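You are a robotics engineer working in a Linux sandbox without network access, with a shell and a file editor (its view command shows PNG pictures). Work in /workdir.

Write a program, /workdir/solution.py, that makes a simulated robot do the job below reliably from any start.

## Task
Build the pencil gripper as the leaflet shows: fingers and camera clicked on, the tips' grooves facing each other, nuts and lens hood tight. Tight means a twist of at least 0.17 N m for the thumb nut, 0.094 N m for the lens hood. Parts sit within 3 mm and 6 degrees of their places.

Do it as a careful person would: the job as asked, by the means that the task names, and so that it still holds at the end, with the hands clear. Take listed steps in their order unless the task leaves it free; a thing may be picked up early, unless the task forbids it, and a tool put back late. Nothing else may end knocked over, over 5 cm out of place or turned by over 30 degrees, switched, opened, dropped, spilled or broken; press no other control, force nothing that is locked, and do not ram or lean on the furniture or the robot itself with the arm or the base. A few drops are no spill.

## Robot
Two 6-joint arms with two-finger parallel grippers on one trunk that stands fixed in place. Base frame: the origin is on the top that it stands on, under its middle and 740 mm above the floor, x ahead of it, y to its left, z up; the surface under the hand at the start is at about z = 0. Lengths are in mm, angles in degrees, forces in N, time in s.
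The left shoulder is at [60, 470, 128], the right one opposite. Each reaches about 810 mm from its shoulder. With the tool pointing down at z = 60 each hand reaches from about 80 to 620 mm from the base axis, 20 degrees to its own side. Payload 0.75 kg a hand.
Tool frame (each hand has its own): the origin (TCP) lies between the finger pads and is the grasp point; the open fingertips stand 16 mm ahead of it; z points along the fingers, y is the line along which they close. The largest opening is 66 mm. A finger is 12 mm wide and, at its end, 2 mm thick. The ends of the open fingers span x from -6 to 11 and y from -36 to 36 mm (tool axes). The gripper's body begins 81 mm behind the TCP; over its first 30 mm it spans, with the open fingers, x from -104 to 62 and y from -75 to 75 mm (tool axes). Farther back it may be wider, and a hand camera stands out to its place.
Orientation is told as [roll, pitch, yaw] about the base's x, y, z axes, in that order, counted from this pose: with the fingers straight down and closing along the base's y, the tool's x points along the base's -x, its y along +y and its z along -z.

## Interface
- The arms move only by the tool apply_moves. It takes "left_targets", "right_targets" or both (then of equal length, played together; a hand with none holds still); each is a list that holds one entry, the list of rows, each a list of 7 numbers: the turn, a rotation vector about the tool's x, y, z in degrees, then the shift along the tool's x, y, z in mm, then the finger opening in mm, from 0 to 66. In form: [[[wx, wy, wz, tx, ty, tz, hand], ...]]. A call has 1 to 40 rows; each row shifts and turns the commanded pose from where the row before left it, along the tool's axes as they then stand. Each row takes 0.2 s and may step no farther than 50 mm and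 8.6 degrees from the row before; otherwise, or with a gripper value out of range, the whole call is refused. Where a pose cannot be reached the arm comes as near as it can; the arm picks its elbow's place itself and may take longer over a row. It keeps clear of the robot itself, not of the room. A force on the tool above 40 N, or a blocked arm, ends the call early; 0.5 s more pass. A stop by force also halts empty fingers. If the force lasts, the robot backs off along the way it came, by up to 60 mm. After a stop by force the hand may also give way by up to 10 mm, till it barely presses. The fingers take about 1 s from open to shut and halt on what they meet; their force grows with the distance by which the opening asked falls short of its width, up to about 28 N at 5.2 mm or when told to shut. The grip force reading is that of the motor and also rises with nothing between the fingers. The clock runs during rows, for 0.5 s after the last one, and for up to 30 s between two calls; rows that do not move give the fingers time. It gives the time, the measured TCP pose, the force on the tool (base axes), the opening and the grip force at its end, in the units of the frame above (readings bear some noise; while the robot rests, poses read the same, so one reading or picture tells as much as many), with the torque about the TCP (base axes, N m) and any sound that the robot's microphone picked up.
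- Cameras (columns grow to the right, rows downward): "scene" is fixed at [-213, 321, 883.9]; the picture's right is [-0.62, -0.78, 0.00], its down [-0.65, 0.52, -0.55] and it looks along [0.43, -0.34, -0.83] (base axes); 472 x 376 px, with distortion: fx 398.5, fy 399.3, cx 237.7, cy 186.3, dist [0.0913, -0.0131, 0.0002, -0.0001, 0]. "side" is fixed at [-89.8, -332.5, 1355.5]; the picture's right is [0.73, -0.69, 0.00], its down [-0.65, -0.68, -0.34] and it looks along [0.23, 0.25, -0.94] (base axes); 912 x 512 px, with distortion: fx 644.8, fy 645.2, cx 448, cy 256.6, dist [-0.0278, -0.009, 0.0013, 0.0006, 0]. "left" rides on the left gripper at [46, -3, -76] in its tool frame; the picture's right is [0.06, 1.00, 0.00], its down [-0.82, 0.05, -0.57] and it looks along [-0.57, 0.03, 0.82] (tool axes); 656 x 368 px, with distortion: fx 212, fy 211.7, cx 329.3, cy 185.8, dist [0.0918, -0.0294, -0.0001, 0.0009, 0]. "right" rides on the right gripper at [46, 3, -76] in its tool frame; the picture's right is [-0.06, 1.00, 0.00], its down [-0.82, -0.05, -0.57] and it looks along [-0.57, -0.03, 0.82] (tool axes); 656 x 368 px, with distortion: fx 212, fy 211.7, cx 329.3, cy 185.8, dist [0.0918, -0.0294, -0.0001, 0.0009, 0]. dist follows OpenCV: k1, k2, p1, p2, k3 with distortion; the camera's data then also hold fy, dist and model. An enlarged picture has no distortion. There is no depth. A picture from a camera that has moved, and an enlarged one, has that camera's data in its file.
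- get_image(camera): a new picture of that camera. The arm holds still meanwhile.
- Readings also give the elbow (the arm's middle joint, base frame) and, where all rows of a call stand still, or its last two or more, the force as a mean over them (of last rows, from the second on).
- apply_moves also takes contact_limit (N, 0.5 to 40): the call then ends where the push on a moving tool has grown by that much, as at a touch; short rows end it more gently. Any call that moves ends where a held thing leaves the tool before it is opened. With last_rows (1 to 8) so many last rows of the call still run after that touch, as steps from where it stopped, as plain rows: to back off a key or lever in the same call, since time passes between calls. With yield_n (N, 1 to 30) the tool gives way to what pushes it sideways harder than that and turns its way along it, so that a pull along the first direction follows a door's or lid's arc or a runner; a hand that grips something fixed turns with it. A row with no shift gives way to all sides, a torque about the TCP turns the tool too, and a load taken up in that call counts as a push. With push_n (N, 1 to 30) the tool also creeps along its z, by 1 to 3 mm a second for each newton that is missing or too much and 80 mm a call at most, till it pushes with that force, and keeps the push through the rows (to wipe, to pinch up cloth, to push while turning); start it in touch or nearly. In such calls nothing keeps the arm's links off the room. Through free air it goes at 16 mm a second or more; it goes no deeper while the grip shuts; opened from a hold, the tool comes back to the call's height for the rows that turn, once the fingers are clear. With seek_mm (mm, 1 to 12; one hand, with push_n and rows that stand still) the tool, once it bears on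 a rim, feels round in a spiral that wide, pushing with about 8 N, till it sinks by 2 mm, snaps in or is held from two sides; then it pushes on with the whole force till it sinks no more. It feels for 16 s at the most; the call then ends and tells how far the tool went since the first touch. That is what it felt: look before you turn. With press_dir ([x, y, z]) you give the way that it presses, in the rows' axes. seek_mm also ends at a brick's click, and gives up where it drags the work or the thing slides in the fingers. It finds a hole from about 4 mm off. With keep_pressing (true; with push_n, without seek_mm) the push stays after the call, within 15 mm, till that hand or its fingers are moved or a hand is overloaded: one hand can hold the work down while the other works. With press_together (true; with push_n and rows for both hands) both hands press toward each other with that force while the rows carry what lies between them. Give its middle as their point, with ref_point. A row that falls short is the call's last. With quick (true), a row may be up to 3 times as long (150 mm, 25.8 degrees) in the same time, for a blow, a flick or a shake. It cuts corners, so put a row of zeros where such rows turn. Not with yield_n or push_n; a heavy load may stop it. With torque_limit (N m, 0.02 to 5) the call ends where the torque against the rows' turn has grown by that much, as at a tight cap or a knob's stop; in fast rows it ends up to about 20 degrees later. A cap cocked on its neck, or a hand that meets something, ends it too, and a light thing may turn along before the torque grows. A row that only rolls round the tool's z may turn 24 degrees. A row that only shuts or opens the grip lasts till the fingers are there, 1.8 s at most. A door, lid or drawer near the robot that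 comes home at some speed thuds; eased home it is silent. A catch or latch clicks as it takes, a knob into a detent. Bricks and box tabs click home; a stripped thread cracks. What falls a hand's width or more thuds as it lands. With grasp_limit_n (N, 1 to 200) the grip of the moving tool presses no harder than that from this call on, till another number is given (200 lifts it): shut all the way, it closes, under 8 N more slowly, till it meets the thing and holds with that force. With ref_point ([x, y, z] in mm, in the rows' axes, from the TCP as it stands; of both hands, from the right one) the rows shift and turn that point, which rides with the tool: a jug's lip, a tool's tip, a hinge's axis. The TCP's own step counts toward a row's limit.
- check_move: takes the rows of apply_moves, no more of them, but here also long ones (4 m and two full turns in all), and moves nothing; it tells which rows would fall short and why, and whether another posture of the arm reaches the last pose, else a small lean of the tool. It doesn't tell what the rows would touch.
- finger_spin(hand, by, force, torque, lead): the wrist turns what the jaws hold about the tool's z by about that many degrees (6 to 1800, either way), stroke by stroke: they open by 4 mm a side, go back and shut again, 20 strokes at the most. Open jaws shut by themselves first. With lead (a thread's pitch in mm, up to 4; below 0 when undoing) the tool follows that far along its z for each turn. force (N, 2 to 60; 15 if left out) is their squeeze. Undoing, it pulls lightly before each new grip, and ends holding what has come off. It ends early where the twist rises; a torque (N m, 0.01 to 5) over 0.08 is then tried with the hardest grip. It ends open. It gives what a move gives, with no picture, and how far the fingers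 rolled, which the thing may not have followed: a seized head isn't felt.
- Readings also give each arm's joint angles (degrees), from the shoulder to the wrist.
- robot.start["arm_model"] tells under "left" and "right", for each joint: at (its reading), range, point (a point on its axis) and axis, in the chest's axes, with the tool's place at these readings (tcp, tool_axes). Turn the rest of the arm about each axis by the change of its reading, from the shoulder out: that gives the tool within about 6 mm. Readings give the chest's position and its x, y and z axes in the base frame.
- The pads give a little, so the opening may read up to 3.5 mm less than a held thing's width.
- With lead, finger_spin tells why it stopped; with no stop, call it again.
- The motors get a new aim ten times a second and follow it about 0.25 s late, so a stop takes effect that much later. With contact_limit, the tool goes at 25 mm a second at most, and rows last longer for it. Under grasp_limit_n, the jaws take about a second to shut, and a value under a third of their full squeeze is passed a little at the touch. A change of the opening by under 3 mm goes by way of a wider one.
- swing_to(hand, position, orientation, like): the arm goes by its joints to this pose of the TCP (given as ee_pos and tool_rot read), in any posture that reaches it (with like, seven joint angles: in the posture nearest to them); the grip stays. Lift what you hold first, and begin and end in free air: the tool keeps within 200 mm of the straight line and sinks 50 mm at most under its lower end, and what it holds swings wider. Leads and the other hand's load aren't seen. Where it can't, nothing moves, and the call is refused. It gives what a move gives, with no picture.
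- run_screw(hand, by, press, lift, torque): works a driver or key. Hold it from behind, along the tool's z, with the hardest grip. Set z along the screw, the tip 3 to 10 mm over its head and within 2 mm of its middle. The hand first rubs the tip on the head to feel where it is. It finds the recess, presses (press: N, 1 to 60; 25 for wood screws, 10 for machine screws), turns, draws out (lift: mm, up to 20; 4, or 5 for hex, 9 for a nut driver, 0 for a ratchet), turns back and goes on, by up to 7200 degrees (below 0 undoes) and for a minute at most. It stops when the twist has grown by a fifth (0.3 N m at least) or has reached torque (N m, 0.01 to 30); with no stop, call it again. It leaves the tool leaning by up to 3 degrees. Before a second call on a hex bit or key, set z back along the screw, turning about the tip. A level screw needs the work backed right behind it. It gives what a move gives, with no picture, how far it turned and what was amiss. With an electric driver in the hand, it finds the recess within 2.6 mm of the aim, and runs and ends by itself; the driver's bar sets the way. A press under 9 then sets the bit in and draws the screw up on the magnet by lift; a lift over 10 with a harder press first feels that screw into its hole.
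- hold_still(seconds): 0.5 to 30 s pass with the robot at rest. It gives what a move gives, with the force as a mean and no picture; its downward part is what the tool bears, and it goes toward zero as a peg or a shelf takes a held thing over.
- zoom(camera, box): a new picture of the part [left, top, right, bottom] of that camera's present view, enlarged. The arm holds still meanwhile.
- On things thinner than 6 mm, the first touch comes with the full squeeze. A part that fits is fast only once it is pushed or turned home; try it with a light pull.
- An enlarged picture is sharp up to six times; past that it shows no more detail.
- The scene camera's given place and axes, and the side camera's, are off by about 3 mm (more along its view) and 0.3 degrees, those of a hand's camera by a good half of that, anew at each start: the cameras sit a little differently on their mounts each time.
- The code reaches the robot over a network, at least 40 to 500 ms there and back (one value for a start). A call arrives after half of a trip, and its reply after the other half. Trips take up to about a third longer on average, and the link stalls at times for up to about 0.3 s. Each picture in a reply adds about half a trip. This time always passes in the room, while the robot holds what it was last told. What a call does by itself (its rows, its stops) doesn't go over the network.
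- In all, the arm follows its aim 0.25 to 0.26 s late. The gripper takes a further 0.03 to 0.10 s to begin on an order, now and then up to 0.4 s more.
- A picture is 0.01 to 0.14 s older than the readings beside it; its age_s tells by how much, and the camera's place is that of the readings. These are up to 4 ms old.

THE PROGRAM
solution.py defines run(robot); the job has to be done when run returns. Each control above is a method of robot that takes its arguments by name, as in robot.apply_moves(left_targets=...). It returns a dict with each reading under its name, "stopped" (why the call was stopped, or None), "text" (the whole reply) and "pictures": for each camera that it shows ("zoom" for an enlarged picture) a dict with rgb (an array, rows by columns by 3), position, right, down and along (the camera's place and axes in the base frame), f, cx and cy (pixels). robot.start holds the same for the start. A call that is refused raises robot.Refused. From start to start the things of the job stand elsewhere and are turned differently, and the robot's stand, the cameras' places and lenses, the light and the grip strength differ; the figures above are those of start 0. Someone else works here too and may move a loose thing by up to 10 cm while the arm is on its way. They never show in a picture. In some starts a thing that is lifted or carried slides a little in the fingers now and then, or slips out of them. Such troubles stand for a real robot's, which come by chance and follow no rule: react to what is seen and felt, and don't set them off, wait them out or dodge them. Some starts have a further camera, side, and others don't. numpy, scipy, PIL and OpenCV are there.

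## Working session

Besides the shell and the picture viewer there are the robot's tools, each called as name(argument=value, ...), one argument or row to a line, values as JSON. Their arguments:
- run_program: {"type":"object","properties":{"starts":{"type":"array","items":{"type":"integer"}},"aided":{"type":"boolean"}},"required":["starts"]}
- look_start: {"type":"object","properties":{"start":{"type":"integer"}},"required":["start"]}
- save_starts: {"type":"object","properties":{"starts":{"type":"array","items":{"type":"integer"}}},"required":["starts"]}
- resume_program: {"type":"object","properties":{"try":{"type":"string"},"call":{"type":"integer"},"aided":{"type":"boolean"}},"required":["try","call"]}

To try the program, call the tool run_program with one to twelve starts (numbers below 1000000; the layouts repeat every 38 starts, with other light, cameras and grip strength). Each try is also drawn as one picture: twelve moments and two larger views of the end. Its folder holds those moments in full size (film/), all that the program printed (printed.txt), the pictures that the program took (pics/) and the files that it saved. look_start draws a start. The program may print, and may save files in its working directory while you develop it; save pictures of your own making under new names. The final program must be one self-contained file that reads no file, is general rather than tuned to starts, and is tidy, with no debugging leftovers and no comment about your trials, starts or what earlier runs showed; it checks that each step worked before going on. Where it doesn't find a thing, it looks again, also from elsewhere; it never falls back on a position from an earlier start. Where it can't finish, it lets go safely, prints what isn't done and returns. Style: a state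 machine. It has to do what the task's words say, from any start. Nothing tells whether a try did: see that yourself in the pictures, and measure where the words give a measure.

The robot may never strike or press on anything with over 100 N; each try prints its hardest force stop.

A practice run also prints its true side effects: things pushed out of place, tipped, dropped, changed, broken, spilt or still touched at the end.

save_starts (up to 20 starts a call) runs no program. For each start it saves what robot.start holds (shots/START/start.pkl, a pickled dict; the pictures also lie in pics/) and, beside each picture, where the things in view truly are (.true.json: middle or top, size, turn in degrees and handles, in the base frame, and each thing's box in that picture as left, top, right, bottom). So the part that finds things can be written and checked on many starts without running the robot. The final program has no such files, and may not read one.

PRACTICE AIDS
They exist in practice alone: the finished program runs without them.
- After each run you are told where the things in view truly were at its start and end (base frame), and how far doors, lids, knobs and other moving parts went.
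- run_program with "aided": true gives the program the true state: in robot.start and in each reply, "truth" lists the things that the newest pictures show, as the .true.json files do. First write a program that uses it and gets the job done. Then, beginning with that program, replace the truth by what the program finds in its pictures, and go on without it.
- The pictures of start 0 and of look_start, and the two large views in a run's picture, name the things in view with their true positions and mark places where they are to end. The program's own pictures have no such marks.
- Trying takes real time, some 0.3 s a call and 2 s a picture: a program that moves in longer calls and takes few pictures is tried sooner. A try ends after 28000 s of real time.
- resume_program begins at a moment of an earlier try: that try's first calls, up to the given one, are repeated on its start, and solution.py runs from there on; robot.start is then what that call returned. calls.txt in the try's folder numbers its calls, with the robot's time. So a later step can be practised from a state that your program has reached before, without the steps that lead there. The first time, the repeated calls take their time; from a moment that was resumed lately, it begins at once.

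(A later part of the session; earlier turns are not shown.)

run_program(
  starts=[319209,447582,661156,37274,580908,311224,65709,196430,142093,464068,585219,308163],
)

```text
start 319209: the program crashed; ended at 67 s after 28 calls; force stops 0; side effects: none; picture: runs/039_start319209/film.png
truly, at the start (base frame, mm): gripper motor middle [216.0, -71.0, 28.0], turned -115.0 degrees; driver board middle [518.0, 128.0, 18.0], turned -72.0 degrees; light ring middle [269.0, 162.0, 4.0], turned 26.0 degrees; motor shell middle [172.0, 36.0, 12.0], turned -155.0 degrees; jaw guide middle [165.0, 309.0, 8.0], turned -5.0 degrees; pinion middle [411.0, 144.0, 5.0], turned -88.0 degrees; slotted cover middle [399.0, 320.0, 15.0], turned -82.0 degrees; ball bearing middle [199.0, -196.0, 5.0], turned -101.0 degrees; toothed jaw middle [528.0, -24.0, 17.0], turned 105.0 degrees; grooved tip middle [421.0, -374.0, 15.0], turned 153.0 degrees; toothed jaw middle [435.0, -266.0, 17.0], turned 91.0 degrees; grooved tip middle [375.0, -109.0, 15.0], turned 51.0 degrees; camera post middle [510.0, -228.0, 25.0], turned -151.0 degrees; thumb nut middle [292.0, -342.0, 12.0], turned -132.0 degrees; gripper finger middle [363.0, -179.0, 26.0], turned -31.0 degrees; thumb nut middle [397.0, 34.0, 12.0], turned -174.0 degrees
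truly, at the end (base frame, mm): gripper motor middle [216.0, -71.0, 28.0], turned -115.0 degrees; driver board middle [518.0, 128.0, 18.0], turned -72.0 degrees; light ring middle [269.0, 162.0, 4.0], turned 26.0 degrees; motor shell middle [172.0, 36.0, 12.0], turned -155.0 degrees; jaw guide middle [165.0, 309.0, 8.0], turned -5.0 degrees; pinion middle [411.0, 144.0, 5.0], turned -88.0 degrees; slotted cover middle [399.0, 320.0, 15.0], turned -82.0 degrees; ball bearing middle [199.0, -196.0, 5.0], turned -101.0 degrees; toothed jaw middle [528.0, -24.0, 17.0], turned 105.0 degrees; grooved tip middle [421.0, -374.0, 15.0], turned 153.0 degrees; toothed jaw middle [435.0, -266.0, 17.0], turned 91.0 degrees; grooved tip middle [375.0, -109.0, 15.0], turned 51.0 degrees; camera post middle [510.0, -228.0, 25.0], turned -151.0 degrees; thumb nut middle [292.0, -342.0, 12.0], turned -132.0 degrees; gripper finger middle [363.0, -179.0, 26.0], turned -31.0 degrees; thumb nut middle [397.0, 34.0, 12.0], turned -174.0 degrees
Traceback (most recent call last):
  File "solution.py", line 2555, in run
    Job(robot).run()
    ~~~~~~~~~~~~~~^^
  File "solution.py", line 1846, in run
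    state = state()
  File "solution.py", line 2652, in g
    r=f(self,*a)
  File "solution.py", line 2004, in survey
    see_again(arm.eye, views[-1][2])
    ~~~~~~~~~^^^^^^^^^^^^^^^^^^^^^^^
  File "solution.py", line 1312, in see_again
    if share > 0.6 and eye.recognise(picture, thing) < 0.25 and share > 0.9:
                       ~~~~~~~~~~~~~^^^^^^^^^^^^^^^^
  File "solution.py", line 2594, in g
    f=fit or self.fit(picture,thing);sc=self.screen(picture,[thing]);r=fn(self,picture,thing,*a,fit=f)
                                                                       ~~^^^^^^^^^^^^^^^^^^^^^^^^^^^^^
TypeError: Eye.recognise() got an unexpected keyword argument 'fit'

start 447582: the program crashed; ended at 41 s after 18 calls; force stops 0; side effects: none; picture: runs/039_start447582/film.png
truly, at the start (base frame, mm): gripper motor middle [113.0, 2.0, 28.0], turned -17.0 degrees; driver board middle [396.0, 125.0, 18.0], turned -108.0 degrees; light ring middle [101.0, 132.0, 4.0], turned -32.0 degrees; motor shell middle [305.0, 127.0, 12.0], turned -103.0 degrees; jaw guide middle [126.0, 270.0, 8.0], turned -141.0 degrees; pinion middle [184.0, 33.0, 5.0], turned 41.0 degrees; slotted cover middle [336.0, 287.0, 15.0], turned -99.0 degrees; ball bearing middle [181.0, -273.0, 5.0], turned 128.0 degrees; toothed jaw middle [351.0, -168.0, 17.0], turned 27.0 degrees; grooved tip middle [275.0, -187.0, 15.0], turned 93.0 degrees; toothed jaw middle [210.0, -452.0, 17.0], turned -1.0 degrees; grooved tip middle [446.0, -360.0, 15.0], turned 172.0 degrees; camera post middle [191.0, -158.0, 25.0], turned -65.0 degrees; thumb nut middle [172.0, -359.0, 12.0], turned -61.0 degrees; gripper finger middle [388.0, -368.0, 26.0], turned 0.0 degrees; thumb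 nut middle [304.0, -226.0, 12.0], turned 88.0 degrees
truly, at the end (base frame, mm): gripper motor middle [113.0, 2.0, 28.0], turned -17.0 degrees; driver board middle [396.0, 125.0, 18.0], turned -108.0 degrees; light ring middle [101.0, 132.0, 4.0], turned -32.0 degrees; motor shell middle [305.0, 127.0, 12.0], turned -103.0 degrees; jaw guide middle [126.0, 270.0, 8.0], turned -141.0 degrees; pinion middle [184.0, 33.0, 5.0], turned 41.0 degrees; slotted cover middle [336.0, 287.0, 15.0], turned -99.0 degrees; ball bearing middle [181.0, -273.0, 5.0], turned 128.0 degrees; toothed jaw middle [351.0, -168.0, 17.0], turned 27.0 degrees; grooved tip middle [275.0, -187.0, 15.0], turned 93.0 degrees; toothed jaw middle [210.0, -452.0, 17.0], turned -1.0 degrees; grooved tip middle [446.0, -360.0, 15.0], turned 172.0 degrees; camera post middle [191.0, -158.0, 25.0], turned -65.0 degrees; thumb nut middle [172.0, -359.0, 12.0], turned -61.0 degrees; gripper finger middle [388.0, -368.0, 26.0], turned 0.0 degrees; thumb nut middle [304.0, -226.0, 12.0], turned 88.0 degrees
Traceback (most recent call last):
  File "solution.py", line 2555, in run
    Job(robot).run()
    ~~~~~~~~~~~~~~^^
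  File "solution.py", line 1846, in run
    state = state()
  File "solution.py", line 2652, in g
    r=f(self,*a)
  File "solution.py", line 2004, in survey
    see_again(arm.eye, views[-1][2])
    ~~~~~~~~~^^^^^^^^^^^^^^^^^^^^^^^
  File "solution.py", line 1312, in see_again
    if share > 0.6 and eye.recognise(picture, thing) < 0.25 and share > 0.9:
                       ~~~~~~~~~~~~~^^^^^^^^^^^^^^^^
  File "solution.py", line 2594, in g
    f=fit or self.fit(picture,thing);sc=self.screen(picture,[thing]);r=fn(self,picture,thing,*a,fit=f)
                                                                       ~~^^^^^^^^^^^^^^^^^^^^^^^^^^^^^
TypeError: Eye.recognise() got an unexpected keyword argument 'fit'

start 661156: the program crashed; ended at 38 s after 18 calls; force stops 0; side effects: none; picture: runs/039_start661156/film.png
truly, at the start (base frame, mm): gripper motor middle [466.0, 342.0, 28.0], turned 138.0 degrees; driver board middle [378.0, 276.0, 18.0], turned -101.0 degrees; light ring middle [193.0, 55.0, 4.0], turned -139.0 degrees; motor shell middle [349.0, 148.0, 12.0], turned 102.0 degrees; jaw guide middle [69.0, 143.0, 8.0], turned -80.0 degrees; pinion middle [248.0, -402.0, 5.0], turned 74.0 degrees; slotted cover middle [234.0, 308.0, 15.0], turned -57.0 degrees; ball bearing middle [432.0, 63.0, 5.0], turned 100.0 degrees; toothed jaw middle [253.0, -208.0, 17.0], turned -114.0 degrees; grooved tip middle [330.0, -119.0, 15.0], turned 153.0 degrees; toothed jaw middle [494.0, -20.0, 17.0], turned 80.0 degrees; grooved tip middle [193.0, -220.0, 15.0], turned -148.0 degrees; camera post middle [364.0, -298.0, 25.0], turned -8.0 degrees; thumb nut middle [189.0, -329.0, 12.0], turned 100.0 degrees; gripper finger middle [382.0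, -366.0, 26.0], turned 138.0 degrees; thumb nut middle [213.0, -37.0, 12.0], turned 173.0 degrees
truly, at the end (base frame, mm): gripper motor middle [466.0, 342.0, 28.0], turned 138.0 degrees; driver board middle [378.0, 276.0, 18.0], turned -101.0 degrees; light ring middle [193.0, 55.0, 4.0], turned -139.0 degrees; motor shell middle [349.0, 148.0, 12.0], turned 102.0 degrees; jaw guide middle [69.0, 143.0, 8.0], turned -80.0 degrees; pinion middle [248.0, -402.0, 5.0], turned 74.0 degrees; slotted cover middle [234.0, 308.0, 15.0], turned -57.0 degrees; ball bearing middle [432.0, 63.0, 5.0], turned 100.0 degrees; toothed jaw middle [253.0, -208.0, 17.0], turned -114.0 degrees; grooved tip middle [330.0, -119.0, 15.0], turned 153.0 degrees; toothed jaw middle [494.0, -20.0, 17.0], turned 80.0 degrees; grooved tip middle [193.0, -220.0, 15.0], turned -148.0 degrees; camera post middle [364.0, -298.0, 25.0], turned -8.0 degrees; thumb nut middle [189.0, -329.0, 12.0], turned 100.0 degrees; gripper finger middle [382.0, -366.0, 26.0], turned 138.0 degrees; thumb nut middle [213.0, -37.0, 12.0], turned 173.0 degrees
Traceback (most recent call last):
  File "solution.py", line 2555, in run
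    Job(robot).run()
    ~~~~~~~~~~~~~~^^
  File "solution.py", line 1846, in run
    state = state()
  File "solution.py", line 2652, in g
    r=f(self,*a)
  File "solution.py", line 2004, in survey
    see_again(arm.eye, views[-1][2])
    ~~~~~~~~~^^^^^^^^^^^^^^^^^^^^^^^
  File "solution.py", line 1312, in see_again
    if share > 0.6 and eye.recognise(picture, thing) < 0.25 and share > 0.9:
                       ~~~~~~~~~~~~~^^^^^^^^^^^^^^^^
  File "solution.py", line 2594, in g
    f=fit or self.fit(picture,thing);sc=self.screen(picture,[thing]);r=fn(self,picture,thing,*a,fit=f)
                                                                       ~~^^^^^^^^^^^^^^^^^^^^^^^^^^^^^
TypeError: Eye.recognise() got an unexpected keyword argument 'fit'

start 37274: the program crashed; ended at 36 s after 18 calls; force stops 0; side effects: none; picture: runs/039_start37274/film.png
truly, at the start (base frame, mm): gripper motor middle [465.0, 43.0, 28.0], turned -156.0 degrees; driver board middle [457.0, 224.0, 18.0], turned -108.0 degrees; light ring middle [157.0, 194.0, 4.0], turned 105.0 degrees; motor shell middle [336.0, 194.0, 12.0], turned -90.0 degrees; jaw guide middle [468.0, 337.0, 8.0], turned 151.0 degrees; pinion middle [235.0, -324.0, 5.0], turned 168.0 degrees; slotted cover middle [272.0, 342.0, 15.0], turned -58.0 degrees; ball bearing middle [286.0, -153.0, 5.0], turned -100.0 degrees; toothed jaw middle [124.0, -138.0, 17.0], turned 137.0 degrees; grooved tip middle [485.0, -326.0, 15.0], turned 150.0 degrees; toothed jaw middle [395.0, -286.0, 17.0], turned -96.0 degrees; grooved tip middle [240.0, -375.0, 15.0], turned 100.0 degrees; camera post middle [395.0, 192.0, 25.0], turned 79.0 degrees; thumb nut middle [406.0, -185.0, 12.0], turned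 -174.0 degrees; gripper finger middle [190.0, -86.0, 26.0], turned -170.0 degrees; thumb nut middle [397.0, 98.0, 12.0], turned -57.0 degrees
truly, at the end (base frame, mm): gripper motor middle [465.0, 43.0, 28.0], turned -156.0 degrees; driver board middle [457.0, 224.0, 18.0], turned -108.0 degrees; light ring middle [157.0, 194.0, 4.0], turned 105.0 degrees; motor shell middle [336.0, 194.0, 12.0], turned -90.0 degrees; jaw guide middle [468.0, 337.0, 8.0], turned 151.0 degrees; pinion middle [235.0, -324.0, 5.0], turned 168.0 degrees; slotted cover middle [272.0, 342.0, 15.0], turned -58.0 degrees; ball bearing middle [286.0, -153.0, 5.0], turned -100.0 degrees; toothed jaw middle [124.0, -138.0, 17.0], turned 137.0 degrees; grooved tip middle [485.0, -326.0, 15.0], turned 150.0 degrees; toothed jaw middle [395.0, -286.0, 17.0], turned -96.0 degrees; grooved tip middle [240.0, -375.0, 15.0], turned 100.0 degrees; camera post middle [395.0, 192.0, 25.0], turned 79.0 degrees; thumb nut middle [406.0, -185.0, 12.0], turned -174.0 degrees; gripper finger middle [190.0, -86.0, 26.0], turned -170.0 degrees; thumb nut middle [397.0, 98.0, 12.0], turned -57.0 degrees
Traceback (most recent call last):
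  File "solution.py", line 2555, in run
    Job(robot).run()
    ~~~~~~~~~~~~~~^^
  File "solution.py", line 1846, in run
    state = state()
  File "solution.py", line 2652, in g
    r=f(self,*a)
  File "solution.py", line 2004, in survey
    see_again(arm.eye, views[-1][2])
    ~~~~~~~~~^^^^^^^^^^^^^^^^^^^^^^^
  File "solution.py", line 1312, in see_again
    if share > 0.6 and eye.recognise(picture, thing) < 0.25 and share > 0.9:
                       ~~~~~~~~~~~~~^^^^^^^^^^^^^^^^
  File "solution.py", line 2594, in g
    f=fit or self.fit(picture,thing);sc=self.screen(picture,[thing]);r=fn(self,picture,thing,*a,fit=f)
                                                                       ~~^^^^^^^^^^^^^^^^^^^^^^^^^^^^^
TypeError: Eye.recognise() got an unexpected keyword argument 'fit'

start 580908: the program crashed; ended at 74 s after 28 calls; force stops 0; side effects: none; picture: runs/039_start580908/film.png
truly, at the start (base frame, mm): gripper motor middle [455.0, -32.0, 28.0], turned -49.0 degrees; driver board middle [466.0, 185.0, 18.0], turned -79.0 degrees; light ring middle [138.0, 130.0, 4.0], turned -159.0 degrees; motor shell middle [202.0, -69.0, 12.0], turned -122.0 degrees; jaw guide middle [91.0, 291.0, 8.0], turned 93.0 degrees; pinion middle [435.0, 34.0, 5.0], turned 74.0 degrees; slotted cover middle [327.0, 304.0, 15.0], turned -108.0 degrees; ball bearing middle [220.0, 39.0, 5.0], turned 40.0 degrees; toothed jaw middle [348.0, -219.0, 17.0], turned -179.0 degrees; grooved tip middle [317.0, -320.0, 15.0], turned -1.0 degrees; toothed jaw middle [207.0, -296.0, 17.0], turned 164.0 degrees; grooved tip middle [455.0, -251.0, 15.0], turned 37.0 degrees; camera post middle [377.0, -287.0, 25.0], turned -46.0 degrees; thumb nut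 middle [367.0, -155.0, 12.0], turned 42.0 degrees; gripper finger middle [424.0, -190.0, 26.0], turned -144.0 degrees; thumb nut middle [536.0, -363.0, 12.0], turned 56.0 degrees
truly, at the end (base frame, mm): gripper motor middle [455.0, -32.0, 28.0], turned -49.0 degrees; driver board middle [466.0, 185.0, 18.0], turned -79.0 degrees; light ring middle [138.0, 130.0, 4.0], turned -159.0 degrees; motor shell middle [202.0, -69.0, 12.0], turned -122.0 degrees; jaw guide middle [91.0, 291.0, 8.0], turned 93.0 degrees; pinion middle [435.0, 34.0, 5.0], turned 74.0 degrees; slotted cover middle [327.0, 304.0, 15.0], turned -108.0 degrees; ball bearing middle [220.0, 39.0, 5.0], turned 40.0 degrees; toothed jaw middle [348.0, -219.0, 17.0], turned -179.0 degrees; grooved tip middle [317.0, -320.0, 15.0], turned -1.0 degrees; toothed jaw middle [207.0, -296.0, 17.0], turned 164.0 degrees; grooved tip middle [455.0, -251.0, 15.0], turned 37.0 degrees; camera post middle [377.0, -287.0, 25.0], turned -46.0 degrees; thumb nut middle [367.0, -155.0, 12.0], turned 42.0 degrees; gripper finger middle [424.0, -190.0, 26.0], turned -144.0 degrees; thumb nut middle [536.0, -363.0, 12.0], turned 56.0 degrees
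Traceback (most recent call last):
  File "solution.py", line 2555, in run
    Job(robot).run()
    ~~~~~~~~~~~~~~^^
  File "solution.py", line 1846, in run
    state = state()
  File "solution.py", line 2652, in g
    r=f(self,*a)
  File "solution.py", line 2004, in survey
    see_again(arm.eye, views[-1][2])
    ~~~~~~~~~^^^^^^^^^^^^^^^^^^^^^^^
  File "solution.py", line 1312, in see_again
    if share > 0.6 and eye.recognise(picture, thing) < 0.25 and share > 0.9:
                       ~~~~~~~~~~~~~^^^^^^^^^^^^^^^^
  File "solution.py", line 2594, in g
    f=fit or self.fit(picture,thing);sc=self.screen(picture,[thing]);r=fn(self,picture,thing,*a,fit=f)
                                                                       ~~^^^^^^^^^^^^^^^^^^^^^^^^^^^^^
TypeError: Eye.recognise() got an unexpected keyword argument 'fit'

start 311224: the program crashed; ended at 35 s after 18 calls; force stops 0; side effects: none; picture: runs/039_start311224/film.png
truly, at the start (base frame, mm): gripper motor middle [227.0, -81.0, 28.0], turned -69.0 degrees; driver board middle [423.0, 131.0, 18.0], turned -114.0 degrees; light ring middle [17.0, 316.0, 4.0], turned -73.0 degrees; motor shell middle [330.0, -88.0, 12.0], turned -11.0 degrees; jaw guide middle [481.0, 369.0, 8.0], turned 30.0 degrees; pinion middle [236.0, -165.0, 5.0], turned -122.0 degrees; slotted cover middle [291.0, 304.0, 15.0], turned -64.0 degrees; ball bearing middle [409.0, 52.0, 5.0], turned 114.0 degrees; toothed jaw middle [442.0, -80.0, 17.0], turned 91.0 degrees; grooved tip middle [359.0, 14.0, 15.0], turned 115.0 degrees; toothed jaw middle [340.0, -168.0, 17.0], turned 1.0 degrees; grooved tip middle [408.0, -278.0, 15.0], turned -146.0 degrees; camera post middle [462.0, -152.0, 25.0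], turned 61.0 degrees; thumb nut middle [307.0, 172.0, 12.0], turned 69.0 degrees; gripper finger middle [103.0, 76.0, 26.0], turned 179.0 degrees; thumb nut middle [183.0, 98.0, 12.0], turned -172.0 degrees
truly, at the end (base frame, mm): gripper motor middle [227.0, -81.0, 28.0], turned -69.0 degrees; driver board middle [423.0, 131.0, 18.0], turned -114.0 degrees; light ring middle [17.0, 316.0, 4.0], turned -73.0 degrees; motor shell middle [330.0, -88.0, 12.0], turned -11.0 degrees; jaw guide middle [481.0, 369.0, 8.0], turned 30.0 degrees; pinion middle [236.0, -165.0, 5.0], turned -122.0 degrees; slotted cover middle [291.0, 304.0, 15.0], turned -64.0 degrees; ball bearing middle [409.0, 52.0, 5.0], turned 114.0 degrees; toothed jaw middle [442.0, -80.0, 17.0], turned 91.0 degrees; grooved tip middle [359.0, 14.0, 15.0], turned 115.0 degrees; toothed jaw middle [340.0, -168.0, 17.0], turned 1.0 degrees; grooved tip middle [408.0, -278.0, 15.0], turned -146.0 degrees; camera post middle [462.0, -152.0, 25.0], turned 61.0 degrees; thumb nut middle [307.0, 172.0, 12.0], turned 69.0 degrees; gripper finger middle [103.0, 76.0, 26.0], turned 179.0 degrees; thumb nut middle [183.0, 98.0, 12.0], turned -172.0 degrees
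Traceback (most recent call last):
  File "solution.py", line 2555, in run
    Job(robot).run()
    ~~~~~~~~~~~~~~^^
  File "solution.py", line 1846, in run
    state = state()
  File "solution.py", line 2652, in g
    r=f(self,*a)
  File "solution.py", line 2004, in survey
    see_again(arm.eye, views[-1][2])
    ~~~~~~~~~^^^^^^^^^^^^^^^^^^^^^^^
  File "solution.py", line 1312, in see_again
    if share > 0.6 and eye.recognise(picture, thing) < 0.25 and share > 0.9:
                       ~~~~~~~~~~~~~^^^^^^^^^^^^^^^^
  File "solution.py", line 2594, in g
    f=fit or self.fit(picture,thing);sc=self.screen(picture,[thing]);r=fn(self,picture,thing,*a,fit=f)
                                                                       ~~^^^^^^^^^^^^^^^^^^^^^^^^^^^^^
TypeError: Eye.recognise() got an unexpected keyword argument 'fit'

start 65709: the program crashed; ended at 94 s after 33 calls; force stops 0; side effects: none; picture: runs/039_start65709/film.png
truly, at the start (base frame, mm): gripper motor middle [410.0, -108.0, 28.0], turned 31.0 degrees; driver board middle [336.0, 137.0, 18.0], turned -79.0 degrees; light ring middle [125.0, 28.0, 4.0], turned -61.0 degrees; motor shell middle [108.0, 199.0, 12.0], turned 30.0 degrees; jaw guide middle [536.0, 311.0, 8.0], turned 27.0 degrees; pinion middle [364.0, -168.0, 5.0], turned -1.0 degrees; slotted cover middle [334.0, 267.0, 15.0], turned -69.0 degrees; ball bearing middle [210.0, 51.0, 5.0], turned -26.0 degrees; toothed jaw middle [134.0, -331.0, 17.0], turned 178.0 degrees; grooved tip middle [386.0, -216.0, 15.0], turned 55.0 degrees; toothed jaw middle [211.0, -91.0, 17.0], turned 156.0 degrees; grooved tip middle [438.0, -413.0, 15.0], turned 68.0 degrees; camera post middle [207.0, -238.0, 25.0],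 turned -33.0 degrees; thumb nut middle [411.0, 85.0, 12.0], turned 126.0 degrees; gripper finger middle [313.0, -194.0, 26.0], turned -166.0 degrees; thumb nut middle [101.0, -244.0, 12.0], turned -49.0 degrees
truly, at the end (base frame, mm): gripper motor middle [410.0, -108.0, 28.0], turned 31.0 degrees; driver board middle [336.0, 137.0, 18.0], turned -79.0 degrees; light ring middle [125.0, 28.0, 4.0], turned -61.0 degrees; motor shell middle [108.0, 199.0, 12.0], turned 30.0 degrees; jaw guide middle [536.0, 311.0, 8.0], turned 27.0 degrees; pinion middle [364.0, -168.0, 5.0], turned -1.0 degrees; slotted cover middle [334.0, 267.0, 15.0], turned -69.0 degrees; ball bearing middle [210.0, 51.0, 5.0], turned -26.0 degrees; toothed jaw middle [134.0, -331.0, 17.0], turned 178.0 degrees; grooved tip middle [386.0, -216.0, 15.0], turned 55.0 degrees; toothed jaw middle [211.0, -91.0, 17.0], turned 156.0 degrees; grooved tip middle [438.0, -413.0, 15.0], turned 68.0 degrees; camera post middle [207.0, -238.0, 25.0], turned -33.0 degrees; thumb nut middle [411.0, 85.0, 12.0], turned 126.0 degrees; gripper finger middle [313.0, -194.0, 26.0], turned -166.0 degrees; thumb nut middle [101.0, -244.0, 12.0], turned -49.0 degrees
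Traceback (most recent call last):
  File "solution.py", line 2555, in run
    Job(robot).run()
    ~~~~~~~~~~~~~~^^
  File "solution.py", line 1846, in run
    state = state()
  File "solution.py", line 2652, in g
    r=f(self,*a)
  File "solution.py", line 2004, in survey
    see_again(arm.eye, views[-1][2])
    ~~~~~~~~~^^^^^^^^^^^^^^^^^^^^^^^
  File "solution.py", line 1312, in see_again
    if share > 0.6 and eye.recognise(picture, thing) < 0.25 and share > 0.9:
                       ~~~~~~~~~~~~~^^^^^^^^^^^^^^^^
  File "solution.py", line 2594, in g
    f=fit or self.fit(picture,thing);sc=self.screen(picture,[thing]);r=fn(self,picture,thing,*a,fit=f)
                                                                       ~~^^^^^^^^^^^^^^^^^^^^^^^^^^^^^
TypeError: Eye.recognise() got an unexpected keyword argument 'fit'

start 196430: the program crashed; ended at 58 s after 23 calls; force stops 0; side effects: none; picture: runs/039_start196430/film.png
truly, at the start (base frame, mm): gripper motor middle [486.0, -38.0, 28.0], turned 118.0 degrees; driver board middle [427.0, 145.0, 18.0], turned -101.0 degrees; light ring middle [132.0, 145.0, 4.0], turned -152.0 degrees; motor shell middle [153.0, 45.0, 12.0], turned 4.0 degrees; jaw guide middle [212.0, 369.0, 8.0], turned -172.0 degrees; pinion middle [291.0, -357.0, 5.0], turned 99.0 degrees; slotted cover middle [330.0, 233.0, 15.0], turned -96.0 degrees; ball bearing middle [243.0, -240.0, 5.0], turned 114.0 degrees; toothed jaw middle [437.0, -221.0, 17.0], turned -134.0 degrees; grooved tip middle [444.0, -382.0, 15.0], turned 60.0 degrees; toothed jaw middle [519.0, -355.0, 17.0], turned 41.0 degrees; grooved tip middle [421.0, -328.0, 15.0], turned 9.0 degrees; camera post middle [392.0, 263.0,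 25.0], turned -144.0 degrees; thumb nut middle [441.0, 44.0, 12.0], turned 25.0 degrees; gripper finger middle [418.0, -97.0, 26.0], turned 15.0 degrees; thumb nut middle [353.0, -124.0, 12.0], turned -62.0 degrees
truly, at the end (base frame, mm): gripper motor middle [486.0, -38.0, 28.0], turned 118.0 degrees; driver board middle [427.0, 145.0, 18.0], turned -101.0 degrees; light ring middle [132.0, 145.0, 4.0], turned -152.0 degrees; motor shell middle [153.0, 45.0, 12.0], turned 4.0 degrees; jaw guide middle [212.0, 369.0, 8.0], turned -172.0 degrees; pinion middle [291.0, -357.0, 5.0], turned 99.0 degrees; slotted cover middle [330.0, 233.0, 15.0], turned -96.0 degrees; ball bearing middle [243.0, -240.0, 5.0], turned 114.0 degrees; toothed jaw middle [437.0, -221.0, 17.0], turned -134.0 degrees; grooved tip middle [444.0, -382.0, 15.0], turned 60.0 degrees; toothed jaw middle [519.0, -355.0, 17.0], turned 41.0 degrees; grooved tip middle [421.0, -328.0, 15.0], turned 9.0 degrees; camera post middle [392.0, 263.0, 25.0], turned -144.0 degrees; thumb nut middle [441.0, 44.0, 12.0], turned 25.0 degrees; gripper finger middle [418.0, -97.0, 26.0], turned 15.0 degrees; thumb nut middle [353.0, -124.0, 12.0], turned -62.0 degrees
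Traceback (most recent call last):
  File "solution.py", line 2555, in run
    Job(robot).run()
    ~~~~~~~~~~~~~~^^
  File "solution.py", line 1846, in run
    state = state()
  File "solution.py", line 2652, in g
    r=f(self,*a)
  File "solution.py", line 2004, in survey
    see_again(arm.eye, views[-1][2])
    ~~~~~~~~~^^^^^^^^^^^^^^^^^^^^^^^
  File "solution.py", line 1312, in see_again
    if share > 0.6 and eye.recognise(picture, thing) < 0.25 and share > 0.9:
                       ~~~~~~~~~~~~~^^^^^^^^^^^^^^^^
  File "solution.py", line 2594, in g
    f=fit or self.fit(picture,thing);sc=self.screen(picture,[thing]);r=fn(self,picture,thing,*a,fit=f)
                                                                       ~~^^^^^^^^^^^^^^^^^^^^^^^^^^^^^
TypeError: Eye.recognise() got an unexpected keyword argument 'fit'

start 142093: the program crashed; ended at 35 s after 18 calls; force stops 0; side effects: none; picture: runs/039_start142093/film.png
truly, at the start (base frame, mm): gripper motor middle [369.0, 125.0, 28.0], turned 107.0 degrees; driver board middle [457.0, 187.0, 18.0], turned -70.0 degrees; light ring middle [168.0, 100.0, 4.0], turned -170.0 degrees; motor shell middle [455.0, 300.0, 12.0], turned -10.0 degrees; jaw guide middle [174.0, 246.0, 8.0], turned 131.0 degrees; pinion middle [113.0, -41.0, 5.0], turned 19.0 degrees; slotted cover middle [314.0, 235.0, 15.0], turned -69.0 degrees; ball bearing middle [418.0, 86.0, 5.0], turned 60.0 degrees; toothed jaw middle [135.0, -157.0, 17.0], turned 11.0 degrees; grooved tip middle [195.0, -74.0, 15.0], turned 161.0 degrees; toothed jaw middle [185.0, 11.0, 17.0], turned -76.0 degrees; grooved tip middle [197.0, -181.0, 15.0], turned -144.0 degrees; camera post middle [434.0, -118.0, 25.0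], turned 164.0 degrees; thumb nut middle [403.0, -223.0, 12.0], turned 103.0 degrees; gripper finger middle [447.0, -51.0, 26.0], turned -14.0 degrees; thumb nut middle [236.0, -27.0, 12.0], turned 74.0 degrees
truly, at the end (base frame, mm): gripper motor middle [369.0, 125.0, 28.0], turned 107.0 degrees; driver board middle [457.0, 187.0, 18.0], turned -70.0 degrees; light ring middle [168.0, 100.0, 4.0], turned -170.0 degrees; motor shell middle [455.0, 300.0, 12.0], turned -10.0 degrees; jaw guide middle [174.0, 246.0, 8.0], turned 131.0 degrees; pinion middle [113.0, -41.0, 5.0], turned 19.0 degrees; slotted cover middle [314.0, 235.0, 15.0], turned -69.0 degrees; ball bearing middle [418.0, 86.0, 5.0], turned 60.0 degrees; toothed jaw middle [135.0, -157.0, 17.0], turned 11.0 degrees; grooved tip middle [195.0, -74.0, 15.0], turned 161.0 degrees; toothed jaw middle [185.0, 11.0, 17.0], turned -76.0 degrees; grooved tip middle [197.0, -181.0, 15.0], turned -144.0 degrees; camera post middle [434.0, -118.0, 25.0], turned 164.0 degrees; thumb nut middle [403.0, -223.0, 12.0], turned 103.0 degrees; gripper finger middle [447.0, -51.0, 26.0], turned -14.0 degrees; thumb nut middle [236.0, -27.0, 12.0], turned 74.0 degrees
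Traceback (most recent call last):
  File "solution.py", line 2555, in run
    Job(robot).run()
    ~~~~~~~~~~~~~~^^
  File "solution.py", line 1846, in run
    state = state()
  File "solution.py", line 2652, in g
    r=f(self,*a)
  File "solution.py", line 2004, in survey
    see_again(arm.eye, views[-1][2])
    ~~~~~~~~~^^^^^^^^^^^^^^^^^^^^^^^
  File "solution.py", line 1312, in see_again
    if share > 0.6 and eye.recognise(picture, thing) < 0.25 and share > 0.9:
                       ~~~~~~~~~~~~~^^^^^^^^^^^^^^^^
  File "solution.py", line 2594, in g
    f=fit or self.fit(picture,thing);sc=self.screen(picture,[thing]);r=fn(self,picture,thing,*a,fit=f)
                                                                       ~~^^^^^^^^^^^^^^^^^^^^^^^^^^^^^
TypeError: Eye.recognise() got an unexpected keyword argument 'fit'

start 464068: the program crashed; ended at 37 s after 18 calls; force stops 0; side effects: none; picture: runs/039_start464068/film.png
truly, at the start (base frame, mm): gripper motor middle [162.0, 45.0, 28.0], turned -158.0 degrees; driver board middle [438.0, 242.0, 18.0], turned -95.0 degrees; light ring middle [236.0, 181.0, 4.0], turned -92.0 degrees; motor shell middle [357.0, 150.0, 12.0], turned -89.0 degrees; jaw guide middle [229.0, 338.0, 8.0], turned 90.0 degrees; pinion middle [420.0, -311.0, 5.0], turned -126.0 degrees; slotted cover middle [317.0, 303.0, 15.0], turned -92.0 degrees; ball bearing middle [205.0, -13.0, 5.0], turned -75.0 degrees; toothed jaw middle [447.0, 77.0, 17.0], turned 80.0 degrees; grooved tip middle [263.0, -154.0, 15.0], turned 175.0 degrees; toothed jaw middle [255.0, -199.0, 17.0], turned -21.0 degrees; grooved tip middle [332.0, -161.0, 15.0], turned -73.0 degrees; camera post middle [547.0, -354.0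, 25.0], turned 59.0 degrees; thumb nut middle [192.0, -167.0, 12.0], turned 28.0 degrees; gripper finger middle [209.0, -302.0, 26.0], turned -160.0 degrees; thumb nut middle [266.0, -85.0, 12.0], turned -33.0 degrees
truly, at the end (base frame, mm): gripper motor middle [162.0, 45.0, 28.0], turned -158.0 degrees; driver board middle [438.0, 242.0, 18.0], turned -95.0 degrees; light ring middle [236.0, 181.0, 4.0], turned -92.0 degrees; motor shell middle [357.0, 150.0, 12.0], turned -89.0 degrees; jaw guide middle [229.0, 338.0, 8.0], turned 90.0 degrees; pinion middle [420.0, -311.0, 5.0], turned -126.0 degrees; slotted cover middle [317.0, 303.0, 15.0], turned -92.0 degrees; ball bearing middle [205.0, -13.0, 5.0], turned -75.0 degrees; toothed jaw middle [447.0, 77.0, 17.0], turned 80.0 degrees; grooved tip middle [263.0, -154.0, 15.0], turned 175.0 degrees; toothed jaw middle [255.0, -199.0, 17.0], turned -21.0 degrees; grooved tip middle [332.0, -161.0, 15.0], turned -73.0 degrees; camera post middle [547.0, -354.0, 25.0], turned 59.0 degrees; thumb nut middle [192.0, -167.0, 12.0], turned 28.0 degrees; gripper finger middle [209.0, -302.0, 26.0], turned -160.0 degrees; thumb nut middle [266.0, -85.0, 12.0], turned -33.0 degrees
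Traceback (most recent call last):
  File "solution.py", line 2555, in run
    Job(robot).run()
    ~~~~~~~~~~~~~~^^
  File "solution.py", line 1846, in run
    state = state()
  File "solution.py", line 2652, in g
    r=f(self,*a)
  File "solution.py", line 2004, in survey
    see_again(arm.eye, views[-1][2])
    ~~~~~~~~~^^^^^^^^^^^^^^^^^^^^^^^
  File "solution.py", line 1312, in see_again
    if share > 0.6 and eye.recognise(picture, thing) < 0.25 and share > 0.9:
                       ~~~~~~~~~~~~~^^^^^^^^^^^^^^^^
  File "solution.py", line 2594, in g
    f=fit or self.fit(picture,thing);sc=self.screen(picture,[thing]);r=fn(self,picture,thing,*a,fit=f)
                                                                       ~~^^^^^^^^^^^^^^^^^^^^^^^^^^^^^
TypeError: Eye.recognise() got an unexpected keyword argument 'fit'

start 585219: the program crashed; ended at 57 s after 23 calls; force stops 0; side effects: none; picture: runs/039_start585219/film.png
truly, at the start (base frame, mm): gripper motor middle [149.0, 82.0, 28.0], turned -26.0 degrees; driver board middle [434.0, 237.0, 18.0], turned -67.0 degrees; light ring middle [549.0, 344.0, 4.0], turned 110.0 degrees; motor shell middle [439.0, 60.0, 12.0], turned -70.0 degrees; jaw guide middle [227.0, 301.0, 8.0], turned 85.0 degrees; pinion middle [157.0, -324.0, 5.0], turned -53.0 degrees; slotted cover middle [305.0, 333.0, 15.0], turned -90.0 degrees; ball bearing middle [499.0, -87.0, 5.0], turned 132.0 degrees; toothed jaw middle [240.0, -128.0, 17.0], turned 178.0 degrees; grooved tip middle [286.0, -402.0, 15.0], turned 27.0 degrees; toothed jaw middle [503.0, -292.0, 17.0], turned -175.0 degrees; grooved tip middle [367.0, -374.0, 15.0], turned 97.0 degrees; camera post middle [158.0, -1.0, 25.0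], turned 123.0 degrees; thumb nut middle [326.0, 121.0, 12.0], turned -136.0 degrees; gripper finger middle [308.0, -326.0, 26.0], turned 47.0 degrees; thumb nut middle [240.0, -222.0, 12.0], turned -94.0 degrees
truly, at the end (base frame, mm): gripper motor middle [149.0, 82.0, 28.0], turned -26.0 degrees; driver board middle [434.0, 237.0, 18.0], turned -67.0 degrees; light ring middle [549.0, 344.0, 4.0], turned 110.0 degrees; motor shell middle [439.0, 60.0, 12.0], turned -70.0 degrees; jaw guide middle [227.0, 301.0, 8.0], turned 85.0 degrees; pinion middle [157.0, -324.0, 5.0], turned -53.0 degrees; slotted cover middle [305.0, 333.0, 15.0], turned -90.0 degrees; ball bearing middle [499.0, -87.0, 5.0], turned 132.0 degrees; toothed jaw middle [240.0, -128.0, 17.0], turned 178.0 degrees; grooved tip middle [286.0, -402.0, 15.0], turned 27.0 degrees; toothed jaw middle [503.0, -292.0, 17.0], turned -175.0 degrees; grooved tip middle [367.0, -374.0, 15.0], turned 97.0 degrees; camera post middle [158.0, -1.0, 25.0], turned 123.0 degrees; thumb nut middle [326.0, 121.0, 12.0], turned -136.0 degrees; gripper finger middle [308.0, -326.0, 26.0], turned 47.0 degrees; thumb nut middle [240.0, -222.0, 12.0], turned -94.0 degrees
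Traceback (most recent call last):
  File "solution.py", line 2555, in run
    Job(robot).run()
    ~~~~~~~~~~~~~~^^
  File "solution.py", line 1846, in run
    state = state()
  File "solution.py", line 2652, in g
    r=f(self,*a)
  File "solution.py", line 2004, in survey
    see_again(arm.eye, views[-1][2])
    ~~~~~~~~~^^^^^^^^^^^^^^^^^^^^^^^
  File "solution.py", line 1312, in see_again
    if share > 0.6 and eye.recognise(picture, thing) < 0.25 and share > 0.9:
                       ~~~~~~~~~~~~~^^^^^^^^^^^^^^^^
  File "solution.py", line 2594, in g
    f=fit or self.fit(picture,thing);sc=self.screen(picture,[thing]);r=fn(self,picture,thing,*a,fit=f)
                                                                       ~~^^^^^^^^^^^^^^^^^^^^^^^^^^^^^
TypeError: Eye.recognise() got an unexpected keyword argument 'fit'

start 308163: the program crashed; ended at 40 s after 18 calls; force stops 0; side effects: none; picture: runs/039_start308163/film.png
truly, at the start (base frame, mm): gripper motor middle [173.0, 93.0, 28.0], turned -79.0 degrees; driver board middle [352.0, 287.0, 18.0], turned -61.0 degrees; light ring middle [231.0, 173.0, 4.0], turned 174.0 degrees; motor shell middle [458.0, 114.0, 12.0], turned -20.0 degrees; jaw guide middle [162.0, 322.0, 8.0], turned -111.0 degrees; pinion middle [556.0, -231.0, 5.0], turned -140.0 degrees; slotted cover middle [453.0, 321.0, 15.0], turned -63.0 degrees; ball bearing middle [315.0, -164.0, 5.0], turned -51.0 degrees; toothed jaw middle [344.0, -283.0, 17.0], turned -60.0 degrees; grooved tip middle [221.0, -149.0, 15.0], turned -126.0 degrees; toothed jaw middle [398.0, -208.0, 17.0], turned 74.0 degrees; grooved tip middle [481.0, -276.0, 15.0], turned 28.0 degrees; camera post middle [314.0, -103.0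, 25.0], turned 121.0 degrees; thumb nut middle [485.0, 1.0, 12.0], turned 24.0 degrees; gripper finger middle [136.0, -250.0, 26.0], turned -83.0 degrees; thumb nut middle [293.0, -231.0, 12.0], turned 174.0 degrees
truly, at the end (base frame, mm): gripper motor middle [173.0, 93.0, 28.0], turned -79.0 degrees; driver board middle [352.0, 287.0, 18.0], turned -61.0 degrees; light ring middle [231.0, 173.0, 4.0], turned 174.0 degrees; motor shell middle [458.0, 114.0, 12.0], turned -20.0 degrees; jaw guide middle [162.0, 322.0, 8.0], turned -111.0 degrees; pinion middle [556.0, -231.0, 5.0], turned -140.0 degrees; slotted cover middle [453.0, 321.0, 15.0], turned -63.0 degrees; ball bearing middle [315.0, -164.0, 5.0], turned -51.0 degrees; toothed jaw middle [344.0, -283.0, 17.0], turned -60.0 degrees; grooved tip middle [221.0, -149.0, 15.0], turned -126.0 degrees; toothed jaw middle [398.0, -208.0, 17.0], turned 74.0 degrees; grooved tip middle [481.0, -276.0, 15.0], turned 28.0 degrees; camera post middle [314.0, -103.0, 25.0], turned 121.0 degrees; thumb nut middle [485.0, 1.0, 12.0], turned 24.0 degrees; gripper finger middle [136.0, -250.0, 26.0], turned -83.0 degrees; thumb nut middle [293.0, -231.0, 12.0], turned 174.0 degrees
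Traceback (most recent call last):
  File "solution.py", line 2555, in run
    Job(robot).run()
    ~~~~~~~~~~~~~~^^
  File "solution.py", line 1846, in run
    state = state()
  File "solution.py", line 2652, in g
    r=f(self,*a)
  File "solution.py", line 2004, in survey
    see_again(arm.eye, views[-1][2])
    ~~~~~~~~~^^^^^^^^^^^^^^^^^^^^^^^
  File "solution.py", line 1312, in see_again
    if share > 0.6 and eye.recognise(picture, thing) < 0.25 and share > 0.9:
                       ~~~~~~~~~~~~~^^^^^^^^^^^^^^^^
  File "solution.py", line 2594, in g
    f=fit or self.fit(picture,thing);sc=self.screen(picture,[thing]);r=fn(self,picture,thing,*a,fit=f)
                                                                       ~~^^^^^^^^^^^^^^^^^^^^^^^^^^^^^
TypeError: Eye.recognise() got an unexpected keyword argument 'fit'
```

```bash
cd /workdir/dev; cat x_debug.py | cut -c1-330; cat replay.py | cut -c1-260
```

```text
from p_job import *
# dev only: trace to trace.txt, overlays to ov_*.jpg, states to state_*.pkl / pic_*.gz
import os,sys,time,pickle,gzip
np.set_printoptions(precision=2,suppress=True,linewidth=200)
_T=open('trace.txt','w');_N=[0,0,0.];_T0=time.process_time()
def say(*a): print(f'[{_N[0]}]',*a,file=_T,flush=True)
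def tw(t): return np.r_[t[:3],t[3:]/DEG].round(2)
_call=Link.call
def call(self,name,**k):
    r=_call(self,name,**k);_N[0]+=1
    if name in('apply_moves','finger_spin','hold_still','swing_to'):
        s=k.get('hand') or ('left' if 'left_targets' in k else 'right');a=[x for x in self.arms if x.side==s][0]
        more=[l for l in r['text'].split('\n') if not l.startswith(('left','right','chest','t:','stops so far','chest')) or 'out of reach' in l]
        qc=solve_joints(a.sign,inv(a.shoulder)@a.command)
        say('    ',name[:5],s[0],len(k.get(s+'_targets',[[]])[0]),a.pose()[:3,3].round(1),'lag',wrap(qc-a.joints).round(2),'F',np.array(r.get(s+'_mean force',r[s+'_contact_force'])).round(1),'' if not any(t.parent is a.tool for t in _C[0].things) else 'h %.1f'%[t for t in _C[0].things if t.parent is a.tool][0].pose()[2,3],'Mz',r
    return r
Link.call=call
def dots(im,p,shape,X,screen,sp,c):
    for u,v in p.project(carry(X,outline(shape,X,p,screen,sp)[0])).round().astype(int):
        if 0<=v<im.shape[0] and 0<=u<im.shape[1]: im[v,u]=c
def bright(p): return (255*(p.rgb/255.)**.7).astype(np.uint8)
def save(im,name): _N[1]+=1;cv2.imwrite(f'ov_{_N[0]:04d}_{_N[1]:03d}_{name.split()[-1]}.jpg',im[...,::-1],[1,92])
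def draw(picture,shape,T,screen,name,T0=None):
    im=bright(picture)
    if T0 is not None: dots(im,picture,shape,T0,screen,7,(255,0,255))
    dots(im,picture,shape,T,screen,3,(0,255,255));save(im,name)
_refit=Eye.refit
def refit(self,picture,thing,*a):
    T0=thing.pose();c0=self.cell.estimate.cov[thing.slot,thing.slot].copy();f=_refit(self,picture,thing,*a)
    if abs(c0-self.cell.estimate.cov[thing.slot,thing.slot]).max()>0: say('  LOOSE fit',thing.kind.name,tw(twist_between(T0,self.place(picture)@f.T)))
    return f
Eye.refit=refit
def logged(name):
    fn=getattr(Eye,name)
    def g(self,picture,thing,*a,fit=None):
        T0=inv(self.place(picture))@thing.pose();a=list(a)
        if a and isinstance(a[-1],Fit): fit=a.pop()
        f=fit or self.fit(picture,thing);sc=self.screen(picture,[thing]);r=fn(self,picture,thing,*a,fit=f)
        if picture.size[0]!=STRIP[0]:
            say('  fit',self.name,thing.kind.name,'q %.2f n %d f %.0f'%(f.quality,f.length,picture.f),'moved',tw(twist_between(T0,f.T)),'score %.2f'%r if name=='recognise' else '')
            if name=='see' and (thing.kind is not BASE or f.quality<.6): draw(picture,thing.shape(),f.T,sc,thing.kind.name,T0)
        return r
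    setattr(Eye,name,g)
logged('see');logged('recognise')
_enter=Sighting.enter
def enter(self,eye,picture,thing=None):
    r=_enter(self,eye,picture,thing)
    if picture.size[0]!=STRIP[0] or _J[0].base:
        say('  SIGHTED',self.kind.name,'lay',None if self.lay is None else [l is self.lay for l in self.kind.lays].index(True),r.middle().round(),'up',r.pose()[2,:3],'score %.2f q %.2f'%(self.score,self.fit.quality))
        if picture.size[0]!=STRIP[0]: draw(picture,r.shape(),self.fit.T,None,'new'+self.kind.name.split()[-1])
    return r
Sighting.enter=enter
_confirm=confirm
def confirm(eye,part):
    r=_confirm(eye,part)
    if not r: p=_P[0];draw(p,part.shape(),inv(eye.place(p))@part.pose(),None,'gone'+part.kind.name.split()[-1])
    return r
_pg=propped_guesses
def propped_guesses(eye,p,kind,terrain):
    t=time.process_time();r=_pg(eye,p,kind,terrain);im=bright(p)
    for g in r: dots(im,p,kind.shape,g.fit.T,None,2,(255,255,0))
    say('  guesses %.0fs'%(time.process_time()-t),[(carry(g.T,kind.centre).round().tolist(),round(float(g.score),2)) for g in r])
    if r: save(im,'guess')
    return r
_study=study
def study(eye,kind,T,terrain):
    r=_study(eye,kind,T,terrain)
    if not r: p=_P[0];draw(p,kind.shape,inv(eye.place(p))@T,None,'none'+kind.name.split()[-1]);say('  STUDY none',carry(T,kind.centre).round())
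    return r
_proof=proof
def proof(*a):
    r=_proof(*a)
    if sys._getframe(1).f_code.co_name=='examine': say('  proof %.2f'%r)
    return r
_scan=scan
def scan(eye,p,*a,**k):
    _scan(eye,p,*a,**k);im=bright(p)
    for t in eye.cell.lying(): dots(im,p,t.shape(),inv(eye.place(p))@t.pose(),None,2,(0,255,255))
    save(im,'pan')
def groundmap(c):
    G=c.ground;im=np.dstack([np.minimum(G.heights(60)*3,255),G.bare*90,G.seen*90]).astype(np.uint8);im=cv2.resize(im,None,fx=2,fy=2,interpolation=0)
    for t in c.things: cv2.polylines(im,[((cv2.convexHull(t.corners()[:,:2].astype(np.float32))[:,0]-G.CORNER)/2)[:,::-1].astype(np.int32)],True,(255,255,255))
    cv2.imwrite(f'ground_{_N[0]:04d}.png',im[::-1,::-1][70:480,140:-140,::-1])
def calib(a): say('  calib',a.side,a.links.offsets.round(2),tw(twist_between(a.shoulder,a.stand.local)),tw(twist_between(a.mount,a.camera.local)),tw(twist_between(np.eye(4),a.tool.local)))
_C=[None];_J=[None];_P=[None];_S=[''];_ci=Cell.__init__;_ji=Job.__init__
def ci(self,robot): _C[0]=self;_ci(self,robot)
def ji(self,robot): _J[0]=self;_ji(self,robot)
Cell.__init__=ci;Job.__init__=ji
def traced(name):
    f=getattr(Job,name)
    def g(self,*a):
        e=self.errand;_S[0]=name;st=self.step if self.remaining() else None
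        say('==',name,STEPS.index(st) if st else 19,'cpu %.0f'%time.process_time(),*a)
        if name in('approach','grasp') or name=='carry' and e.take.opening is None: say('   plan',e.arm.side,e.part.kind.name,e.part.pose()[:3,3].round(),'tilt %.0f'%lean_of(e.part.pose()),'cost %.1f'%e.cost,'lean %.0f'%lean_of(e.hold.tool),'w %.1f'%e.hold.width,'open',e.take.opening,e.put and e.put.opening,'ROUGH'*e.hold.rough,
        if name in('insert','press','release','start_thread','centre') and e.part.held: say('   part vs seat',tw(twist_between(self.place(),e.part.pose())),'in hand',tw(twist_between(inv(e.hold.tool),e.part.local)))
        r=f(self,*a)
        if name=='verify' and st in self.mounted: say('   MOUNTED',e.part.kind.name,tw(twist_between(st.seat,e.part.local)),'base',self.base.pose()[:3,3],'%.2f'%yaw_of(self.base.pose()));calib(e.arm)
        if name in('survey','search'): say('   things',[(t.kind.name.split()[-1],*map(int,t.pose()[:2,3]),round(float(t.score),2)) for t in self.cell.lying() if name=='survey' or t.kind is st.kind]);groundmap(self.cell)
        return r
    setattr(Job,name,g)
for n in 'survey search calibrate choose approach grasp review carry rethink set_down lay_aside align insert wiggle press centre start_thread run_down tighten secure release verify inspect true_up finish recover back_off return_to_thread let_go report'.split(): traced(n)

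_ex=Job.examine
def examine(self,arm,step,part,yaws):
    r=_ex(self,arm,step,part,yaws)
    if _S[0]!='verify': say('   EXAMINED',part.kind.name,r,tw(twist_between(step.seat,part.local)))
    return r
Job.examine=examine
_take=Link.call
def call2(self,name,**k):
    r=_take(self,name,**k)
    if name in('zoom','get_image') and r.get('truth') and _S[0] in('true_up','verify','carry'): say('   TRUTH',[(t['name'].split()[-1],t['centre'][1],t['tilt']) for t in r['truth'] if t['name'].split()[-1] in('jaw','finger','tip') and t['centre'][2]>60])
    return r
Link.call=call2
KN={k.name:k for k in globals().copy().values() if isinstance(k,Kind)}
class P(pickle.Pickler):
    def persistent_id(s,o):
        if isinstance(o,Kind) and KN.get(o.name) is o: return o.name
        if isinstance(o,Step): return 'step %d'%STEPS.index(o)
        if o is _C[0].link.robot: return 'robot'
        if isinstance(o,type) and globals().get(o.__name__) is o: return 'class '+o.__name__
    def reducer_override(s,o):
        if isinstance(o,Picture): return object.__new__,(Picture,),{k:v for k,v in o.__dict__.items() if k in('f','centre','size','read','turn')}
        if isinstance(o,Eye): return object.__new__,(Eye,),dict(o.__dict__,data={'dist':o.data['dist']})
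        if isinstance(o,Thing): return object.__new__,(Thing,),dict(o.__dict__,relief=None)
        if type(o).__name__ in globals() and globals()[type(o).__name__] is type(o): return object.__new__,(type(o),),o.__dict__
        return NotImplemented
def load(f,robot):
    class U(pickle.Unpickler):
        def persistent_load(s,i): return robot if i=='robot' else globals()[i[6:]] if i.startswith('class ') else STEPS[int(i[5:])] if i.startswith('step ') else KN[i]
    return U(gzip.open(f,'rb')).load()
def dump(o,f):
    try:
        with gzip.open(f,'wb',1) as g: P(g).dump(o)
    except Exception as x: say('no state',x)
_choose=Job.choose
def choose(self):
    f=f'state_{_N[0]}.gz';os.path.exists(f) or dump(self,f);return _choose(self)
Job.choose=choose
def kept(name):
    fn=getattr(Eye,name)
    def g(self,*a,**k):
        p=_P[0]=fn(self,*a,**k);dump((_J[0],self,p,cv2.imencode('.jpg',p.rgb,[1,98,cv2.IMWRITE_JPEG_SAMPLING_FACTOR,0x111111])[1],_S[0]),f'pic_{_N[0]}.gz');return p
    setattr(Eye,name,g)
kept('aim');kept('panorama')
def resume(robot,f):
    j=_J[0]=load(f,robot);_C[0]=j.cell;_N[0]=int(f.split('_')[-1][:-3]);j.survey=j.choose;j.run()
# offline replay of recorded surveys
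import pickle,glob,sys,time
from p_job import *
np.set_printoptions(precision=2,suppress=True,linewidth=200)
KN={k.name:k for k in KINDS}
KN.update({'gripper motor':MOTOR,'wrist camera':CAMERA})
class Robot:
    class Refused(Exception): pass
    def __init__(s,start): s.start=start
    def zoom(s,**k): return s.queue.pop(0)
def recs(): return sorted(glob.glob('/workdir/runs/*/rec.pkl'),key=lambda f:int(f.split('start')[1].split('/')[0]))
def truths(start,REC):
    T={}
    for r in [start]+[x[2] for x in REC]:
        for t in r.get('truth',[]): T[(t['name'],tuple(t['centre']))]=t
    return list(T.values())
def true_pose(t):
    k=KN[t['name']];return at(*t['centre'][:2],-k.rest.low[2] if k.rest else 0,t['yaw'])@at(*-k.centre[:2])
def panoramas(f,order=None):
    start,REC=pickle.load(open(f,'rb'));R=Robot(start);job=Job(R);c=job.cell;job.truth=truths(start,REC)
    for a,x in zip(c.arms,REC[:2]): R.queue=[x[2]];a.eye.see_fingers()
    i=2;L=[]
    while i<len(REC):
        name,k,r=REC[i]
        if name=='zoom': L.append((k['camera'],last,[x[2] for x in REC[i:i+3]]));i+=3
        else: last=r;i+=1
    for n in order or range(len(L)):
        side,last,q=L[n]
        for a in c.arms: a.update(last)
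        R.queue=list(q);a=c.arms[side=='right']
        yield job,n,a,a.eye.panorama()
def overlay(p,eye,things,im=None,col=(0,255,255)):
    im=(255*(p.rgb/255.)**.7).astype(np.uint8) if im is None else im
    for t in things:
        X=inv(eye.frame.pose()@p.turn)@t.pose();pts=outline(t.shape(),X,p,None,2)[0]
        for u,v in p.project(carry(X,pts)).round().astype(int):
            if 0<=v<im.shape[0] and 0<=u<im.shape[1]: im[v,u]=col
    return im
```

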